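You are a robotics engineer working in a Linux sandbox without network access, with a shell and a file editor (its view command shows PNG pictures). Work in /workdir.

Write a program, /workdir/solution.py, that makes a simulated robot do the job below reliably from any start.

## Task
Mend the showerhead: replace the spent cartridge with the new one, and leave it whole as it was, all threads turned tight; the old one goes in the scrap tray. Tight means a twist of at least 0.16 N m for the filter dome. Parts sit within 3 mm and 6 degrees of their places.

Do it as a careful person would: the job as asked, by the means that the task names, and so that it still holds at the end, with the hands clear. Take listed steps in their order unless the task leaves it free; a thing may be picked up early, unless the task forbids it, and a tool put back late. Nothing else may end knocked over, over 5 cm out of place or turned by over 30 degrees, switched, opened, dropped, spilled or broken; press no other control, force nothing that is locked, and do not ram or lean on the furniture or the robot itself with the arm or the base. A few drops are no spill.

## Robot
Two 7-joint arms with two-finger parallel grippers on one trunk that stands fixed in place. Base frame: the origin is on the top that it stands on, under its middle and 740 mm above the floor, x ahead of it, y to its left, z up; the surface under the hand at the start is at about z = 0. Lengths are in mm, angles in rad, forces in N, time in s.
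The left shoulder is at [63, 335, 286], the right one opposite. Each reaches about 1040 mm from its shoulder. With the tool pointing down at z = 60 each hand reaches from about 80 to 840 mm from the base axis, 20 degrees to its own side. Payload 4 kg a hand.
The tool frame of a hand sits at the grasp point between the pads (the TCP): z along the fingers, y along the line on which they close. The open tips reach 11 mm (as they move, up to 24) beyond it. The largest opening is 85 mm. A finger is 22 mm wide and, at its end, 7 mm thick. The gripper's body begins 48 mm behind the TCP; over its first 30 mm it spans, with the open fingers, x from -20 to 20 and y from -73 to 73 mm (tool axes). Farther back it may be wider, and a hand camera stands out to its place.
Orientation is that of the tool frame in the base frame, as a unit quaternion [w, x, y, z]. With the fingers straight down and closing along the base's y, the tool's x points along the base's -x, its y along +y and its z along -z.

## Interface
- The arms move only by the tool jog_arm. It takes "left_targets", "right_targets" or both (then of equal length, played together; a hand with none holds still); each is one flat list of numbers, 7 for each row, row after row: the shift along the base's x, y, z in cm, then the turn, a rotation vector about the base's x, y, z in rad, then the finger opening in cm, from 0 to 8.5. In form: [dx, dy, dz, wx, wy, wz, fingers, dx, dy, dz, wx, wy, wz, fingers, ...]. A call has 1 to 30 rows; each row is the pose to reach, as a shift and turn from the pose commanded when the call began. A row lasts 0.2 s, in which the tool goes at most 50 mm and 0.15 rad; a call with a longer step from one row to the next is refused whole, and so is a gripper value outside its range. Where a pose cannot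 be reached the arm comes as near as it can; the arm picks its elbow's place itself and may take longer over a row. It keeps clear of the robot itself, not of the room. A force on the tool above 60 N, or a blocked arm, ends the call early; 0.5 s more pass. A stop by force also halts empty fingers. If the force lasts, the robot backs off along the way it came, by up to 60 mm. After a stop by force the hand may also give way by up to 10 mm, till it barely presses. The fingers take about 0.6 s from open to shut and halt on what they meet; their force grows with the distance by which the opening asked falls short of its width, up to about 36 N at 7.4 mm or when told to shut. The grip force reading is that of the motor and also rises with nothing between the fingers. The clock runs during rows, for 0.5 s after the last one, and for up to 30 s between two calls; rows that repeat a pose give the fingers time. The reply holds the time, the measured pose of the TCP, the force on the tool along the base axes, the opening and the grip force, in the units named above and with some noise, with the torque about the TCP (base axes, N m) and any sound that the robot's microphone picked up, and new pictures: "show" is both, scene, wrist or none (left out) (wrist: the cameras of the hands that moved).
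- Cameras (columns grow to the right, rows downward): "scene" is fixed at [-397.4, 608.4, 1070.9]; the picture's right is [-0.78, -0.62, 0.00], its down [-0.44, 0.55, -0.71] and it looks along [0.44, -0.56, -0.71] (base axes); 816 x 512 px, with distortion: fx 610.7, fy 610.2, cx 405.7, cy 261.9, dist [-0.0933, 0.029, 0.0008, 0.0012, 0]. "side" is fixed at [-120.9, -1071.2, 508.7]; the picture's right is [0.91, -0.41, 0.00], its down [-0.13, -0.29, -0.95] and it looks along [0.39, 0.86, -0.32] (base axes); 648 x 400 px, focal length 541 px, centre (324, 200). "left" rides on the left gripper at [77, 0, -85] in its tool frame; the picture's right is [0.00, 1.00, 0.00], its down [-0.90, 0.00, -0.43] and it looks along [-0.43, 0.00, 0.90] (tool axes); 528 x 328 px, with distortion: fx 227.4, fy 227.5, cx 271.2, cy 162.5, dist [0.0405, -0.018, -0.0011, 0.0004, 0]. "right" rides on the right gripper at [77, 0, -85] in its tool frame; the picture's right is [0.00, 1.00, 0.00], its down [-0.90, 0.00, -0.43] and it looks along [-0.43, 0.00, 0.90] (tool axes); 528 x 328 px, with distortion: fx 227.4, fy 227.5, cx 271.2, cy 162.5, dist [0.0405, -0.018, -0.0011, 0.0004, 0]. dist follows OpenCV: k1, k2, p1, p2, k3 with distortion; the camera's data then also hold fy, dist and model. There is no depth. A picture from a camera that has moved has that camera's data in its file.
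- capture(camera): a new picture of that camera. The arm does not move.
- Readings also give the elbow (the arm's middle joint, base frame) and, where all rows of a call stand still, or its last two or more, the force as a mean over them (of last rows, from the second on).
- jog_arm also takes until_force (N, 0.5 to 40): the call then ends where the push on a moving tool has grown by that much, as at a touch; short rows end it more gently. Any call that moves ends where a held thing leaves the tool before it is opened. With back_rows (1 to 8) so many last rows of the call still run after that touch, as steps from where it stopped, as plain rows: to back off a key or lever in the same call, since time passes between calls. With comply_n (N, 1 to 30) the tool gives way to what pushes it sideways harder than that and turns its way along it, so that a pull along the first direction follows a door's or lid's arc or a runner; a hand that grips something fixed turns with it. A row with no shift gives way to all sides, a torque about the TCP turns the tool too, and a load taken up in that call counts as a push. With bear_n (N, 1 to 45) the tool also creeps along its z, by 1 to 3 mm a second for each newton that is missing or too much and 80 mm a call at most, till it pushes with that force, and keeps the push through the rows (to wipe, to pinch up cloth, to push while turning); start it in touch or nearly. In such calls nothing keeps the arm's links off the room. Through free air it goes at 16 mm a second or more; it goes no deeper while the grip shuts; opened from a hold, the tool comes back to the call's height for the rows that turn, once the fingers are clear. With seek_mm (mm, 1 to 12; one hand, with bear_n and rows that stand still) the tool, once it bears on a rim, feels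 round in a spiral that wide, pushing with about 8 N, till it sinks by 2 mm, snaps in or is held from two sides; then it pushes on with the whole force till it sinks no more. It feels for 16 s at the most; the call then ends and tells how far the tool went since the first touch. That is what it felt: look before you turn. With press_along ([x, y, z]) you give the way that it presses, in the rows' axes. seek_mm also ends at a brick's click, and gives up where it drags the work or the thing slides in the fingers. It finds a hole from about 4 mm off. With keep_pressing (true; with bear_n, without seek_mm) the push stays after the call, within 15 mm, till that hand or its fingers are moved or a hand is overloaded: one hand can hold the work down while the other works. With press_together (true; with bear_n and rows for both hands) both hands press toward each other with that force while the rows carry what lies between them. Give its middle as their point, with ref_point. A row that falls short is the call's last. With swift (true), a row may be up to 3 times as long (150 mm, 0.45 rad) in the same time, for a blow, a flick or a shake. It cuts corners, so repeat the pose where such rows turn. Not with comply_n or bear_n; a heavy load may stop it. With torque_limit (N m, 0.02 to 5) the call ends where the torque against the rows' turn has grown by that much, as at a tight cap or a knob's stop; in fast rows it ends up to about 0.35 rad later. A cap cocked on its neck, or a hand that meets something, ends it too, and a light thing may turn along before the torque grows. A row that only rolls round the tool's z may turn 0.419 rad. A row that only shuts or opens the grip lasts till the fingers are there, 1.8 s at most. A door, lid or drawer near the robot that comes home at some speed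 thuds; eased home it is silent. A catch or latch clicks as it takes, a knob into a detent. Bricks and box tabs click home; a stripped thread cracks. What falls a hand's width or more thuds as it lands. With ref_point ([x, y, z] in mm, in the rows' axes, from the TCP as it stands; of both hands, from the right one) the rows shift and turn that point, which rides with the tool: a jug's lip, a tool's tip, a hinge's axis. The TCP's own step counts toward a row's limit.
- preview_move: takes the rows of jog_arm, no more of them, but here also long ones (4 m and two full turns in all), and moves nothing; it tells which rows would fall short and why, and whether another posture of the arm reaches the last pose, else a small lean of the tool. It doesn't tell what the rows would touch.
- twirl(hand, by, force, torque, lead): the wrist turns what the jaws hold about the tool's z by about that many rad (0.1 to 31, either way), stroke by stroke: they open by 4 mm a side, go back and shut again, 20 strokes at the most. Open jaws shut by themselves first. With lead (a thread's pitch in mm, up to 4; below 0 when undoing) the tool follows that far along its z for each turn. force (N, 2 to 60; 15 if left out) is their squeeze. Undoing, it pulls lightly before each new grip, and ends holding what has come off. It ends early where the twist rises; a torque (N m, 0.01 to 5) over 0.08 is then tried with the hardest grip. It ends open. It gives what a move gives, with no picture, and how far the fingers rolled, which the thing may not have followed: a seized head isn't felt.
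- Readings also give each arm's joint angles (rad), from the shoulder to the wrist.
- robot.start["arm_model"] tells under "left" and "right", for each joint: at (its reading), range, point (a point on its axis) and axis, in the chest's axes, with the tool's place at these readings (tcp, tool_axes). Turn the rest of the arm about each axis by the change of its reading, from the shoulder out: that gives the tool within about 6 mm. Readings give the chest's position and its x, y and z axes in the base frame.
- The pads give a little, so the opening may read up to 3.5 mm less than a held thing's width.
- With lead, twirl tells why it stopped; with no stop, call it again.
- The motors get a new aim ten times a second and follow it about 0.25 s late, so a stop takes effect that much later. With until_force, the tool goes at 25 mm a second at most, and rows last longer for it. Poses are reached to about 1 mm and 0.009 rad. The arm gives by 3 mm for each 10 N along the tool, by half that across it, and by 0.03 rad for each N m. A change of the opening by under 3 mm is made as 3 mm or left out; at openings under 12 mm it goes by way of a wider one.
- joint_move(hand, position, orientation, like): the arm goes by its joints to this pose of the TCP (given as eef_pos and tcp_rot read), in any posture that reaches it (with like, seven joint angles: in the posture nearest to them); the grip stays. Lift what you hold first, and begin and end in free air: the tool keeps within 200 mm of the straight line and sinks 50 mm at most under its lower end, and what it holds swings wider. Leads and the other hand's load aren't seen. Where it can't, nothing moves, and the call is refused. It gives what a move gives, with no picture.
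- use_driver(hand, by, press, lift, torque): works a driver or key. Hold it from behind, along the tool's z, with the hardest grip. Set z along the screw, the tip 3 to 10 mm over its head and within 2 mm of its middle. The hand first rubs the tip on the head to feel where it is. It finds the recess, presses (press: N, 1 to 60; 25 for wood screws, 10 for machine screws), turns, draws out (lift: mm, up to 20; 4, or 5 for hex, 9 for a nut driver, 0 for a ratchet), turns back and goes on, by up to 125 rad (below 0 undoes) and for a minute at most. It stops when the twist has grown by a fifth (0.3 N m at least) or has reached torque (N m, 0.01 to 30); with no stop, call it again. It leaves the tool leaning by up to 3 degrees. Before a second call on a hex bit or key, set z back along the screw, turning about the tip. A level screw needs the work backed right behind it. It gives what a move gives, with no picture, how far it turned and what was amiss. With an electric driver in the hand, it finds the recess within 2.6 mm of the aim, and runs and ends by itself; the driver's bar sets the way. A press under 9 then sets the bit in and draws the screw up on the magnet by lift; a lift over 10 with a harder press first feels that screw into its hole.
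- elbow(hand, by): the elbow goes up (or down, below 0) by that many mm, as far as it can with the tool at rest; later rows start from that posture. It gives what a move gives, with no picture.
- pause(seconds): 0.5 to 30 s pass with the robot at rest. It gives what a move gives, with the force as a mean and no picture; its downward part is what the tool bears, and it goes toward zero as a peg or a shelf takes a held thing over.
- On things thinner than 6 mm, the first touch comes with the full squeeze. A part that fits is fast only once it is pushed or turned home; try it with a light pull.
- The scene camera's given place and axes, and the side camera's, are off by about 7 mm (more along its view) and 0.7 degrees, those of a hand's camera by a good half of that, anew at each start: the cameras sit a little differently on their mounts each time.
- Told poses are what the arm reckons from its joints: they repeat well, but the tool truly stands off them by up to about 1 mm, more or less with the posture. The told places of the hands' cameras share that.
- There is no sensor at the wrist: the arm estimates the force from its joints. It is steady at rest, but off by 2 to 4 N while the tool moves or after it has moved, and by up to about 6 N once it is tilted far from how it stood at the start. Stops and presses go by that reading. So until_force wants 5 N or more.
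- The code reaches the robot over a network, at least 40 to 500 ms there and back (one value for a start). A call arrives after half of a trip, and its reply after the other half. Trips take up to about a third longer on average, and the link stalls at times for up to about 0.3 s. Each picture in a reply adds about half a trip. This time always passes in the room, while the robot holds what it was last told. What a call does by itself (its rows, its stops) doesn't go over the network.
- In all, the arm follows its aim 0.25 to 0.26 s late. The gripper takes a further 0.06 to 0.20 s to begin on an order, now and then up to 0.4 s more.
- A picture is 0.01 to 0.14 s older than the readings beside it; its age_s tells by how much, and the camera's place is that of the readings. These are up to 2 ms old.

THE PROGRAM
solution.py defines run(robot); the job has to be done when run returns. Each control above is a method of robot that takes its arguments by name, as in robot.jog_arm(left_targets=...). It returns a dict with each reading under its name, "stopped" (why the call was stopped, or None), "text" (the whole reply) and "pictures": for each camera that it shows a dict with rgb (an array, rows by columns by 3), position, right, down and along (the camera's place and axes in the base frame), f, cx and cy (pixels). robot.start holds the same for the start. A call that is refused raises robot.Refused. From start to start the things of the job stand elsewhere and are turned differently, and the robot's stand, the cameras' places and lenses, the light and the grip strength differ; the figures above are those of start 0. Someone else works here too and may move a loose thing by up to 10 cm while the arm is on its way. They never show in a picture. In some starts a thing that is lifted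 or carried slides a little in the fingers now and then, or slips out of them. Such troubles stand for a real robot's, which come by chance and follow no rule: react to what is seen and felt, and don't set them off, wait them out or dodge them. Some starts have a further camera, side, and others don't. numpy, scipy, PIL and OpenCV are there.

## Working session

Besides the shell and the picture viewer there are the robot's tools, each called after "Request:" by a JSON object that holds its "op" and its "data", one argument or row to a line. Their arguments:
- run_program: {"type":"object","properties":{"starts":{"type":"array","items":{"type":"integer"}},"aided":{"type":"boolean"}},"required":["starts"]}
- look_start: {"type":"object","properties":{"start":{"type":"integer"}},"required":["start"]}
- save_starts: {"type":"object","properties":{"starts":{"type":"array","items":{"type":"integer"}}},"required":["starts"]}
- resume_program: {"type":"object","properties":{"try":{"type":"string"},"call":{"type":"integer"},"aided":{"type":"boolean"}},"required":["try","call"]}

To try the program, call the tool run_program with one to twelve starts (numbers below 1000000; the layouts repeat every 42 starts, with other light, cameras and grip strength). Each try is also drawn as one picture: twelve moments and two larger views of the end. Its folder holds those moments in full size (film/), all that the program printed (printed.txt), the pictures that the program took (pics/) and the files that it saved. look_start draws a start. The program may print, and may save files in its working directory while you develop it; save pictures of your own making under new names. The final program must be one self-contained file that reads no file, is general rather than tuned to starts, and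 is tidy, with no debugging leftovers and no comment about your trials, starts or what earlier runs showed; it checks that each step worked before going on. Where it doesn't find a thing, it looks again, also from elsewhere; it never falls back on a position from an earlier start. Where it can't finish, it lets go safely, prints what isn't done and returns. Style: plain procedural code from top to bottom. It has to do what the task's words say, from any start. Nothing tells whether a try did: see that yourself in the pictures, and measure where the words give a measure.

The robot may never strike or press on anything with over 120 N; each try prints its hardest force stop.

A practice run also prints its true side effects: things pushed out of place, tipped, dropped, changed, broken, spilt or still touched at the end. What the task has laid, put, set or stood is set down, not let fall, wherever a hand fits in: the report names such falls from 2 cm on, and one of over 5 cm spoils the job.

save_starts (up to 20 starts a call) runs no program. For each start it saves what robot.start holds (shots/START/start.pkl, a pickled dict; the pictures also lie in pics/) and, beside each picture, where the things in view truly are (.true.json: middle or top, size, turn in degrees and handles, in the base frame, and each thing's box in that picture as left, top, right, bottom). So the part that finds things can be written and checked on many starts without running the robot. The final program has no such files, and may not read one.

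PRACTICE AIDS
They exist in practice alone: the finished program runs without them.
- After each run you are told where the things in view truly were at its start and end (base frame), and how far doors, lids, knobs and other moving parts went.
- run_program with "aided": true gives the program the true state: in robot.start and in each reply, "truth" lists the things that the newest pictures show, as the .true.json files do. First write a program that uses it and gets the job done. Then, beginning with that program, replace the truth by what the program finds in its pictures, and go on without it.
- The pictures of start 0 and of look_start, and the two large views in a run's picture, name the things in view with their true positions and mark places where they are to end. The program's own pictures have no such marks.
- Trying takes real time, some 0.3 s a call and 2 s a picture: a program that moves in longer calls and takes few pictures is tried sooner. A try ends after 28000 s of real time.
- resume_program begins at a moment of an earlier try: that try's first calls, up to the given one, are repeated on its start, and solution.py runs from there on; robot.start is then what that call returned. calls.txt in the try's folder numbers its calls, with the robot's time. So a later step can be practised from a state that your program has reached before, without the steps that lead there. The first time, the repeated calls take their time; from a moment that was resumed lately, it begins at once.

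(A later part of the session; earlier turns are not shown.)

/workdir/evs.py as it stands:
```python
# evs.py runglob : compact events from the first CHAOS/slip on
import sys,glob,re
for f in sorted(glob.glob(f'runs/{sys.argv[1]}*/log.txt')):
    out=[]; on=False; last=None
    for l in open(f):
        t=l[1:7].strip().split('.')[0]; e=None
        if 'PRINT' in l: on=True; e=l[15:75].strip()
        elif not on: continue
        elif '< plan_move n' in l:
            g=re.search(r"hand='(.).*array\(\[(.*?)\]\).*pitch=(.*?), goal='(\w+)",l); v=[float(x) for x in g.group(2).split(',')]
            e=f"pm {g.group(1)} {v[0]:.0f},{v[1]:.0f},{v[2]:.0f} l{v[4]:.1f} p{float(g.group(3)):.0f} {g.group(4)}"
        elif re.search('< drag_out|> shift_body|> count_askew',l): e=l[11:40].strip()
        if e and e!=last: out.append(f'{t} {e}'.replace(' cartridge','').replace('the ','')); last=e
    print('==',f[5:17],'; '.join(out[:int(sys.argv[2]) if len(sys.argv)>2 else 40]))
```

```bash
cd /workdir && ls && python3 evs.py 060 | cut -c1-220 | head -150
```

```text
bad_base.txt
bad_both.txt
bad_dark.txt
bad_lost.txt
bad_mirror.txt
bad_tracked.txt
bench.py
ctx.sh
dev.sh
devlib.py
domes.pkl
e1.py
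e2.py
e40.py
e41.py
e42.py
e43.py
e44.py
e45.py
e46.py
e47.py
e50.py
e51.py
e52.py
e53.py
e54.py
ed.py
ends.py
ev.sh
evs.py
lg.sh
mk.sh
mkres.py
off.py
p1.py
p2.py
p3.py
p4.py
p5.py
p6.py
pics
runs
sheet.py
shots
solution.py
src
start0
t1.py
t10.py
t11.py
t12.py
t13.py
t14.py
t15.py
t16.py
t17.py
t18.py
t19.py
t2.py
t20.py
t21.py
t22.pkl
t22.py
t23.py
t24.py
t25.py
t26.py
t27.py
t28.py
t29.py
t3.py
t30.py
t31.py
t32.py
t33.py
t34.py
t35.py
t36.py
t37.py
t38.py
t39.py
t4.py
t40.py
t41.py
t42.py
t43.py
t44.py
t45.py
t46.py
t47.py
t48.py
t49.py
t5.py
t50.py
t51.py
t52.py
t53.py
t54.py
t55.pkl
t55.py
t56.py
t57.py
t6.py
t7.py
t8.py
t9.py
unused.py
v
var1.py
x_chaos.py
x_e.py
x_roll.py
x_rows.py
x_slip.py
x_survey.py
== 060_start368 376 CHAOS new c base; 387 pm r 218,438,31 l-0.8 p2 table; 412 pm r 183,211,58 l0.0 p0 body; 454 pm r 261,211,25 l0.0 p0 body; 475 pm r 201,110,36 l0.0 p0 body; 492 CHAOS dome base; 509 pm r 266,225,38 l0.
== 060_start376 283 CHAOS wait; 303 pm l 19,-170,58 l0.0 p0 tray; 319 CHAOS spent tray; 343 pm r 279,-224,34 l0.3 p0 tray; 354 spent slipped out of fingers; 365 pm r 281,-230,32 l0.6 p0 tray; 390 pm r 244,175,58 l0.0 p0 
== 060_start377 294 CHAOS wait; 316 pm r 358,-367,58 l0.0 p0 tray; 334 CHAOS spent base; 368 pm r 145,-374,32 l0.6 p0 tray; 381 spent slipped out of fingers; 393 pm r 136,-376,56 l0.6 p0 tray; 432 fingers did not close o
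== 060_start378 325 CHAOS new c leaf; 339 pm l 317,-210,34 l-0.3 p0 table; 367 pm r 223,-299,30 l0.8 p-2 table; 409 pm l 339,188,58 l0.0 p0 body; 457 pm l 59,-170,25 l0.0 p0 body; 480 cap does not go into its seat; 499 p
== 060_start379 350 CHAOS spent base; 371 pm r 45,220,32 l0.6 p0 tray; 419 pm l 216,-165,58 l0.0 p0 body; 439 CHAOS new c mast; 452 shift_body; 467 no hand could stand upright over showerhead; 478 pm l 73,143,30 l0.8 p-2
== 060_start380 319 CHAOS new c tray; 333 pm r 218,-272,30 l0.8 p-2 table; 361 pm r 60,150,58 l0.0 p0 body; 406 pm r -60,129,25 l0.0 p0 body; 429 pm r 182,211,36 l0.0 p0 body; 446 CHAOS dome mast; 484 drag_out True 2.5s;
== 060_start381 418 CHAOS spent base; 439 pm r 65,173,34 l0.3 p0 tray; 493 pm l 151,108,58 l0.0 p0 body; 514 CHAOS new c mast; 531 pm l 80,157,30 l0.8 p-2 table; 567 pm l 239,-170,58 l0.0 p0 body; 620 pm l 320,-151,25 l0
```

```bash
cd /workdir && wc -l src/core.py && sed -n 1,520p src/core.py
```

```text
1921 src/core.py
"""Mend the showerhead: swap its spent filter cartridge for the new one.

Lengths are in mm and angles in rad, in the robot's base frame.
A hand's "stance" is (x, y, z, heading, lean): where its TCP is, which way its camera
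stands out, and how far its wrist leans that way. The jaws always close along a level line.
A thing's "place" is (x, y, z, heading, tilt): where its middle is, and which way and
how far its axis is tipped.
"""
from types import SimpleNamespace

import cv2
import numpy as np
from scipy import ndimage
from scipy.optimize import least_squares
from scipy.spatial.distance import cdist
from scipy.spatial.transform import Rotation

HANDS = ('left', 'right')
UP = np.array([0.0, 0.0, 1.0, 0.0, 0.0])
QUARTER = np.pi / 2
NOSE_DOWN = 1.25 * QUARTER  # the tilt of a dome that lies on its shoulder and its nut
VIVID = ('blue', 'brown', 'red')
HEADINGS = np.arange(-np.pi, np.pi, np.pi / 12)
LEANS = (0, -0.3, 0.3, -0.55, 0.55, -0.8, 0.8)
NEW, SPENT = 'new cartridge', 'spent cartridge'
WHOLE = [NEW, 'cap', 'dome']  # the parts of the mended showerhead, from below

UPPER_ARM, FOREARM, WRIST = 421, 314, 309
PALM = 48                # the palm lies so far behind the TCP
WIDE = 85                # the largest opening
HIGH = 360               # a TCP height that clears everything on the table
TALL = 290               # the height assumed for anything unknown on the table
MAST = [(0, 0, 0, 0, 54, 100), (-85, 0, 52, 0, 36, 112), (0, 0, -200, 0, 26, np.inf)]

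THREAD_TURN = 15.8       # from the start of the dome's thread to its seat
THREAD_RISE = 5.0
THREAD_PITCH = 2.0
PRESS = 16               # N on the dome, so that the table holds the body against the twist
TIGHT = 0.3              # N m; well over what the job asks for
HARD_STOP = 0.45         # N m; only the very end of the thread gives such a twist
TRAY_FLOOR = 4
BARREL = 55              # the length of a cartridge or the dome, up to its shoulder

CELL = 5                 # the table is mapped in cells of this size
GROUND = np.stack(np.meshgrid(np.arange(-400.0, 800, CELL), np.arange(-950.0, 950, CELL),
                              [0.0], indexing='ij'), -1)[:, :, 0]


def circle(radius, z, count=24):
    angles = np.arange(count) * 2 * np.pi / count
    return np.c_[radius * np.cos(angles), radius * np.sin(angles), np.full(count, z)]


def drum(radius, low, high):
    return np.r_[circle(radius, low), circle(radius, high)]


def box(xs, ys, zs):
    return np.array([(x, y, z) for x in xs for y in ys for z in zs], float)


# Heights count from each thing's foot. "pieces" are convex and listed from below, each with
# whether it shows the thing's colour (upright chrome walls only mirror the table). "ring" is a
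# crisp circle (radius, height), "seat" the foot's height in the showerhead, "entry" the height
# at which the foot starts to engage, "pinch" where the pads take hold, "girth" the width there
# and "slide" how far the part can slide down before it leaves the pads.
CARTRIDGE = dict(radius=20.5, height=66, seat=28, entry=62, pinch=44, girth=41, slide=22, ring=(20.5, 56),
                 pieces=[(drum(20.5, 0, 56), 1), (drum(9, 56, 66), 1)])
THINGS = {
    'body': SimpleNamespace(colour='chrome', radius=55, height=62, pinch=45, girth=56, ring=(55, 9),
                            pieces=[(drum(55, 0, 9), 0), (circle(55, 9), 1), (drum(28, 30, 62), 0)]),
    'tray': SimpleNamespace(colour='red', radius=62, height=30, ring=None,
                            pieces=[(np.r_[box((-75, 75), (-55, 55), (30,)),
                                           box((-68, 68), (-48, 48), (0,))], 1)]),
    NEW: SimpleNamespace(colour='white', **CARTRIDGE),
    SPENT: SimpleNamespace(colour='brown', **CARTRIDGE),
    'cap': SimpleNamespace(colour='blue', radius=20.5, height=14, seat=84, entry=94, pinch=11, girth=41,
                           slide=14, ring=(17.5, 14), pieces=[(drum(20.5, 0, 14), 1)]),
    'dome': SimpleNamespace(colour='chrome', radius=28, height=83, seat=52 + THREAD_RISE, entry=98,
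                            pinch=26, girth=56, slide=30, ring=(8.4, 83),
                            pieces=[(drum(28, 0, 44), 0), (circle(27, 45), 1),
                                    (drum(14, 56, 83), 0), (circle(13, 83), 1)]),
}
STRAINER = [(circle(18, 14), 0), (circle(14, 14), 2)]  # the cap's top face; 2 marks where the colour must not show

now = SimpleNamespace()  # the newest readings, and all that is known of the table


class Mishap(Exception):
    """A step went wrong and may be tried again."""


class Impasse(Exception):
    """The job cannot be finished."""


# ---------------------------------------------------------------- geometry

def tipped(heading, tilt):
    """Rotation matrices that tip z by `tilt` toward `heading`."""
    ch, sh, ct, st = np.cos(heading), np.sin(heading), np.cos(tilt), np.sin(tilt)
    return np.stack([np.stack([ch * ct, -sh, ch * st], -1),
                     np.stack([sh * ct, ch, sh * st], -1),
                     np.stack([-st, 0 * st, ct], -1)], -2)


def attitude(stances):
    """The tool's axes, as columns, in each stance."""
    return tipped(stances[..., 3], stances[..., 4]) * [1, -1, -1]


def wrists(stances):
    return stances[..., :3] - WRIST * attitude(stances)[..., 2]


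def wrapped(angle):
    return (angle + np.pi) % (2 * np.pi) - np.pi


def apart(one, other):
    """The level distance between places or stances."""
    return np.linalg.norm(np.asarray(one)[..., :2] - np.asarray(other)[..., :2], axis=-1)


def subdivide(corners, step, turn):
    """Evenly spaced stances along a line through the given ones."""
    corners = np.array(corners, float)
    moves = np.diff(corners, axis=0)
    rows = np.maximum(np.linalg.norm(moves[:, :3], axis=1) / step, np.hypot(*moves[:, 3:].T) / turn)
    marks = np.r_[0, np.cumsum(rows + 1e-9)]
    along = np.linspace(0, marks[-1], int(np.ceil(marks[-1])) + 1)
    return np.column_stack([np.interp(along, marks, column) for column in corners.T])


def climb(score, start, steps):
    """Pattern search for the highest score; returns it and where it is."""
    best, value = start, score(start)
    for scale in (1, 0.5, 0.25, 0.125):
        for _ in range(12):
            trials = [best + sign * scale * step for step in steps for sign in (1, -1)]
            values = [score(trial) for trial in trials]
            if max(values) <= value:
                break
            best, value = trials[np.argmax(values)], max(values)
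    return value, best


def points_of(name, place, points):
    """Points given in a thing's own frame, in the base frame."""
    return (points - [0, 0, THINGS[name].height / 2]) @ tipped(place[3], place[4]).T + place[:3]


def half_height(name, tilt):
    thing = THINGS[name]
    return thing.height / 2 * abs(np.cos(tilt)) + thing.radius * abs(np.sin(tilt))


def resting(name, xy, floor=0, heading=0, tilt=0):
    height = THINGS[name].radius if tilt == NOSE_DOWN else half_height(name, tilt)
    return np.array([xy[0], xy[1], floor + height, heading, tilt], float)


def seated(name, body=None):
    """The place of a part in the showerhead."""
    return resting(name, now.places['body'] if body is None else body, THINGS[name].seat + now.proud.get(name, 0))


def place_of(name):
    return seated(name) if name in now.stack else now.places[name]


def top_of(name):
    """The height of a thing's top; for the body, with all that is stacked in it."""
    if name == 'body' and now.stack:
        return top_of(now.stack[-1])
    place = place_of(name)
    return place[2] + half_height(name, place[4])


def lies_long(name):
    """Whether a thing is a cartridge or the dome, lying on its side."""
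    return name != 'cap' and place_of(name)[4] > 0


def in_tray(xy):
    tray = now.places['tray']
    local = (np.r_[xy[:2], 0] - tray[:3]) @ tipped(tray[3], 0.0)
    return abs(local[0]) < 70 and abs(local[1]) < 50


def is_held(name):
    return now.held is not None and now.held.name == name


def standing_about():
    """The loose things whose places are known."""
    return [name for name in now.places if name not in now.lost and name not in now.stack and not is_held(name)]


def accounted_for():
    """The loose things and the parts in the showerhead, as far as their places are known."""
    loose = standing_about()
    return loose + now.stack if 'body' in loose else loose


def unstack(name):
    """Stop counting a part as sitting in the showerhead."""
    now.places[name] = seated(name)
    now.stack.remove(name)
    now.proud.pop(name, 0)
    now.secured.discard(name)
    now.askew.discard(name)


def lose(name):
    """Note that a thing is not where it was thought to be."""
    if name in now.stack:
        unstack(name)
    now.lost.add(name)


def refute(name):
    """Lose a thing, and be wary of finding it at the same place again."""
    now.refuted.append((name, place_of(name)))
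    lose(name)


def count_askew(name):
    """Take a part to lie on the showerhead in some unknown way."""
    if name not in now.stack:
        now.stack.append(name)
    now.lost.discard(name)
    now.askew.add(name)
    now.proud[name] = (THINGS[name].entry - THINGS[name].seat) / 3


# ---------------------------------------------------------------- moving the arms

def act(control, **arguments):
    """Call one of the robot's controls, keep its readings and notice a part that got away."""
    try:
        now.reading = getattr(now.robot, control)(**arguments)
    except now.robot.Refused as refusal:
        raise Mishap(f'{control} was refused: {refusal}') from refusal
    held = now.held
    if held and ('left the tool' in (now.reading['stopped'] or '')
                 or width(held.hand) < THINGS[held.name].girth - 5):
        now.places[held.name] = resting(held.name, held_place())
        now.held = None
        lose(held.name)
        raise Mishap(f'the {held.name} slipped out of the fingers')
    return now.reading['stopped']


def width(hand):
    return now.reading[hand + '_gripper_width']


def tool_pose(hand):
    w, x, y, z = now.reading[hand + '_tcp_rot']
    return np.array(now.reading[hand + '_eef_pos'], float), Rotation.from_quat([x, y, z, w]).as_matrix()


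def other_than(hand):
    return HANDS[1 - HANDS.index(hand)]


def side(hand):
    return 1 if hand == 'left' else -1


def azimuth(hand, points):
    offset = np.asarray(points)[..., :2] - now.shoulder[hand][:2]
    return np.arctan2(offset[..., 1], offset[..., 0])


def stance_of(hand):
    """The measured stance, its heading counted so that the last joint's stop is never passed."""
    position, axes = tool_pose(hand)
    near = azimuth(hand, position - WRIST * axes[:, 2]) - side(hand) * now.reading[hand + '_joint angles'][6]
    heading = near + wrapped(np.arctan2(axes[0, 1], -axes[1, 1]) - near)
    return np.r_[position, heading, np.arctan2(-axes[2, 0], -axes[2, 2])]


def held_place():
    """Where the middle of the held part is."""
    position, axes = tool_pose(now.held.hand)
    return position + axes @ now.held.middle


def rows_to(hand, stances):
    position, axes = tool_pose(hand)
    turns = Rotation.from_matrix(attitude(stances) @ axes.T).as_rotvec()
    for previous, turn in zip(turns, turns[1:]):
        if np.linalg.norm(turn - previous) > np.pi:  # carry on past half a turn
            turn *= 1 - 2 * np.pi / np.linalg.norm(turn)
    rows = np.c_[(stances[:, :3] - position) / 10, turns, np.full(len(stances), now.opening[hand] / 10)]
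    return {hand + '_targets': rows.ravel().tolist()}


def stand_still(hand, rows, **options):
    return act('jog_arm', **{hand + '_targets': [0, 0, 0, 0, 0, 0, now.opening[hand] / 10] * rows}, **options)


def set_fingers(hand, opening):
    now.opening[hand] = float(min(opening, WIDE))
    stand_still(hand, 3)


def glide(hand, corners, step=35, touch=None):
    """Move through the given stances. With `touch` (N), tell whether a touch ended the move."""
    path = subdivide([stance_of(hand), *corners], step, 0.13)[1:]
    for first in range(0, len(path), 20):
        part = path[first:first + 20]
        stopped = act('jog_arm', **rows_to(hand, part), **({'until_force': touch} if touch else {}))
        if stopped and touch:
            return True
        miss = np.abs(stance_of(hand) - part[-1])
        if stopped or miss[:3].max() > 12 or miss[3:].max() > 0.1:
            raise Mishap(f'the {hand} arm fell short: {stopped or "out of reach"}')
    return False


def feel_down(hand, stance, beyond):
    """Lower a hand until it touches, at most `beyond` under a stance. Tells whether it did.

    The force reading is rough, so an early touch counts only if it repeats, and being held up counts too.
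    """
    last = np.inf
    while glide(hand, [stance - beyond * UP], step=3, touch=6):
        height = stance_of(hand)[2]
        if height < stance[2] + 2 or height > last - 1.5:
            return True
        last = height
    return stance_of(hand)[2] > stance[2] - beyond + 2.5


def posture(hand, stances):
    """Elbow-up joint angles for each stance, and how strained they are (inf: out of reach)."""
    axes = attitude(stances)
    wrist = wrists(stances) - now.shoulder[hand]
    span, bearing = np.linalg.norm(wrist, axis=1), np.arctan2(wrist[:, 1], wrist[:, 0])
    elbow = np.arccos(np.clip((span ** 2 - UPPER_ARM ** 2 - FOREARM ** 2) / (2 * UPPER_ARM * FOREARM), -1, 1))
    pitch = np.arccos(wrist[:, 2] / span) - np.arctan2(FOREARM * np.sin(elbow), UPPER_ARM + FOREARM * np.cos(elbow))
    local = tipped(bearing, pitch + elbow).transpose(0, 2, 1) @ axes
    swivel = np.arctan2(local[:, 1, 2], local[:, 0, 2])
    bend = np.arccos(np.clip(local[:, 2, 2], -1, 1))
    roll = np.arctan2(-local[:, 2, 1], local[:, 2, 0])
    sign = side(hand)
    joints = np.c_[-sign * bearing, pitch, 0 * span, elbow, sign * swivel, bend, sign * roll]
    fits = ((span > 238) & (span < 730) & (pitch > -0.3) & (bend > 0.12 + 0.2 * abs(swivel)) & (bend < 2.0)
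            & (abs(swivel) < 2.0) & (abs(roll) < 2.7) & (abs(bearing) < 2.3))
    strain = ((roll / 2.5) ** 2 + (swivel / 1.2) ** 2 + 3 * stances[:, 4] ** 2
              + 2 * np.exp((238 - span) / 30) + 2 * np.exp((span - 730) / 40))
    return joints, np.where(fits, strain, np.inf)


def mind_elbow(hand):
    """Raise an elbow that has swung out to the side, where it might meet the room."""
    bearing = azimuth(hand, wrists(stance_of(hand)))
    if abs((now.reading[hand + '_elbow'] - now.shoulder[hand]) @ [-np.sin(bearing), np.cos(bearing), 0]) > 60:
        act('elbow', hand=hand, by=300)


# ---------------------------------------------------------------- seeing

def ramp(values, low, high):
    return np.clip((values - low) / (high - low), 0, 1)


def tones(rgb):
    """Red against blue, green against both, and lightness, all as logarithms."""
    red, green, blue = np.log(cv2.GaussianBlur(rgb.astype(np.float32), (0, 0), 0.7) + 8).transpose(2, 0, 1)
    return np.dstack([red - blue, green - (red + blue) / 2, (red + green + blue) / 3])


def table_tone(pictures):
    """The table is the bluest large surface that a camera sees."""
    pixels = np.concatenate([tones(picture['rgb'])[:190].reshape(-1, 3) for picture in pictures])
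    pixels = pixels[pixels[:, 2] > np.median(pixels[:, 2]) - 0.5]
    return np.median(pixels[abs(pixels[:, 0] - np.percentile(pixels[:, 0], 12)) < 0.07], axis=0)


def camera_of(picture, mount):
    """A picture's camera, shifted and turned by the error of its mount."""
    axes = np.array([picture['right'], picture['down'], picture['along']]).T
    return SimpleNamespace(
        position=picture['position'] + axes @ mount[:3], axes=axes @ Rotation.from_rotvec(mount[3:]).as_matrix(),
        matrix=np.array([[picture['f'], 0, picture['cx']], [0, picture.get('fy', picture['f']), picture['cy']],
                         [0, 0, 1]]),
        dist=np.array(picture.get('dist', [0] * 5), float))


def project(camera, points):
    local = (points - camera.position) @ camera.axes
    x, y = np.moveaxis(local[..., :2] / np.maximum(local[..., 2:], 1), -1, 0)
    k1, k2, p1, p2, k3 = camera.dist
    r2 = np.minimum(x * x + y * y, 3)
    radial = 1 + r2 * (k1 + r2 * (k2 + r2 * k3)) + 2 * (p1 * np.clip(y, -2, 2) + p2 * np.clip(x, -2, 2))
    bent = np.stack([x * radial + p2 * r2, y * radial + p1 * r2], -1)
    return bent * camera.matrix.diagonal()[:2] + camera.matrix[:2, 2]


def back_project(camera, pixels, z):
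    """Where the rays through some pixels come down to the height z."""
    flat = cv2.undistortPoints(pixels.reshape(-1, 1, 2).astype(float), camera.matrix, camera.dist)[:, 0]
    rays = np.c_[flat, np.ones(len(flat))] @ camera.axes.T
    return (camera.position + rays * ((z - camera.position[2]) / rays[:, 2:]))[:, :2]


def sample(image, pixels):
    return ndimage.map_coordinates(image.astype(np.float32), [pixels[..., 1], pixels[..., 0]], order=1)


def fill(canvas, pixels, value):
    """Paint the convex hull of some pixels."""
    corners = np.round(np.clip(pixels, -3000, 3000) * 16).astype(np.int32)
    cv2.fillConvexPoly(canvas, cv2.convexHull(corners), value, cv2.LINE_8, 4)


def disc(radius):
    return cv2.getStructuringElement(cv2.MORPH_ELLIPSE, (2 * radius + 1,) * 2)


def fingertip(opening):
    """How far the tips reach beyond the TCP."""
    return min(11 + (WIDE - opening) / 4, 24)


def snapshot(hand):
    picture = now.robot.capture(camera=hand)['pictures'][hand]
    return SimpleNamespace(hand=hand, picture=picture, tool=tool_pose(hand), opening=width(hand))


def robot_blocks():
    """Convex blocks round the mast and the arms' bases."""
    blocks = [drum(54, 0, 40), drum(46, 40, 80)] + [box(xs, (-30, 30), (75, 112)) for xs in ((-110, 0), (0, 80))]
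    blocks += [drum(22, z, z + 40) - [0.33 * (z - 80), 0, 0] for z in range(100, 400, 40)]
    return blocks + [drum(48 if z < 200 else 85, z, z + 40) + shoulder * [1, 1, 0]
                     for shoulder in now.shoulder.values() for z in range(0, 360, 40)]


def develop(view):
    """Add a snapshot's camera, its colour classes and the pixels that the robot leaves clear."""
    view.camera = camera_of(view.picture, now.mount[view.hand])
    position, axes = view.tool
    half, tip = view.opening / 2, fingertip(view.opening) - 3
    blocks = [block * [1, sign, 1] for sign in (1, -1)
              for block in (box((-11, 11), (half, half + 10), (tip - 38, tip)),
                            box((-19, 19), (half + 3, 72), (-62, tip - 36)))]
    blocks.append(box((-20, 20), (-40, 40), (-62, -PALM)))
    hidden = np.zeros(view.picture['rgb'].shape[:2], np.uint8)
    for block in blocks + ([now.held.rims] if now.held and now.held.hand == view.hand else []):
        fill(hidden, project(view.camera, position + block @ axes.T), 1)
    view.past_hand = cv2.dilate(hidden, disc(4)) == 0
    for block in robot_blocks():
        if ((block - view.camera.position) @ view.camera.axes[:, 2]).min() > 15:
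            fill(hidden, project(view.camera, block), 1)
    view.clear = cv2.dilate(hidden, disc(4)) == 0

    tone = tones(view.picture['rgb']) - now.tone[view.hand]
    alike = view.clear & (abs(tone[..., 0]) < 0.07) & (abs(tone[..., 1]) < 0.035) & (tone[..., 2] > -0.7)
    drift = np.median(tone[alike], axis=0) if alike.sum() > 3000 else np.zeros(3)
    warm, green, light = (tone - drift).transpose(2, 0, 1)
    neutral, vivid = ramp(warm, 0.06, 0.18) * ramp(-warm, -0.75, -0.55), ramp(warm, 0.6, 0.85)
    view.colour = {'chrome': np.maximum(neutral, ramp(-light, 0.9, 1.2) * (1 - vivid) * ramp(warm, -0.2, -0.1)),
                   'white': cv2.morphologyEx(neutral * ramp(light, -0.7, -0.45), cv2.MORPH_CLOSE, disc(3)),
                   'blue': ramp(-warm, 0.1, 0.3),
                   'red': vivid * ramp(-green, 0.14, 0.24),
                   'brown': vivid * ramp(green, -0.14, -0.06)}
    view.table = view.clear & (abs(warm) < 0.11) & (green > -0.04) & (light > -0.8)
    view.beyond = view.clear & (warm > 0.7)
    view.darkness = -light
    rgb = view.picture['rgb'].astype(np.float32) + 8
    view.warmth = rgb[..., 0] - np.exp(now.tone[view.hand][0] + drift[0]) * rgb[..., 2]
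    return view


def covered_by(view, places):
    """The pixels that things may take up at these places."""
    canvas = np.zeros(view.clear.shape, np.uint8)
    for name, place in places.items():
        for piece, _ in THINGS[name].pieces:
            fill(canvas, project(view.camera, points_of(name, place, piece)), 1)
    return cv2.dilate(canvas, disc(2)) > 0


def appearance(name, place, camera):
    """The convex pieces that a thing shows to a camera, each with whether it shows the thing's colour."""
    thing, axes = THINGS[name], tipped(place[3], place[4])
    eye = (camera.position - place[:3]) @ axes + [0, 0, thing.height / 2]
    if name != 'dome':
        return thing.pieces + STRAINER if name == 'cap' and eye[2] > thing.height else thing.pieces
    if place[4] == 0:
        return thing.pieces[1:]
    pieces = [(drum(28, 0, 44), 0), (drum(22, 44, 52), 0), (drum(13, 68, 83), 0), (circle(28, 0), int(eye[2] < 0))]
    for radius, low, high in ((8, 54, 68), (13, 68, 83), (28, 0, 44)):
        wall = drum(radius, low, high)
        normals, rays = wall * [1, 1, 0] / radius, eye - wall
        facing = (rays * normals).sum(1)
        mirrors_room = (facing > 0) & ((2 * facing[:, None] * normals - rays) @ axes[2] > 0)
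        if mirrors_room.any():
            pieces.append((wall[mirrors_room], 1))
    return pieces


def shows_inlet(view, place):
    """The share of an upright dome's inlet that shows dark, or that the hand hides."""
    inlet, rim = project(view.camera, points_of('dome', place, np.array([circle(4, 83), circle(10.7, 83)])))
    darkness = sample(view.darkness, inlet)
    return np.mean((darkness > np.minimum(sample(view.darkness, rim) + 0.5, 0.9)) | (sample(view.past_hand, inlet) < 1))


def agreement(view, name, place, usable, caution):
    """How much more of its colour shows within a thing's outline than around it; -1 if out of sight.

    With `caution`, the share of the outline that cannot be seen counts against it.
    """
    thing = THINGS[name]
    offset, height = apart(place, view.camera.position), view.camera.position[2] - place[2]
```

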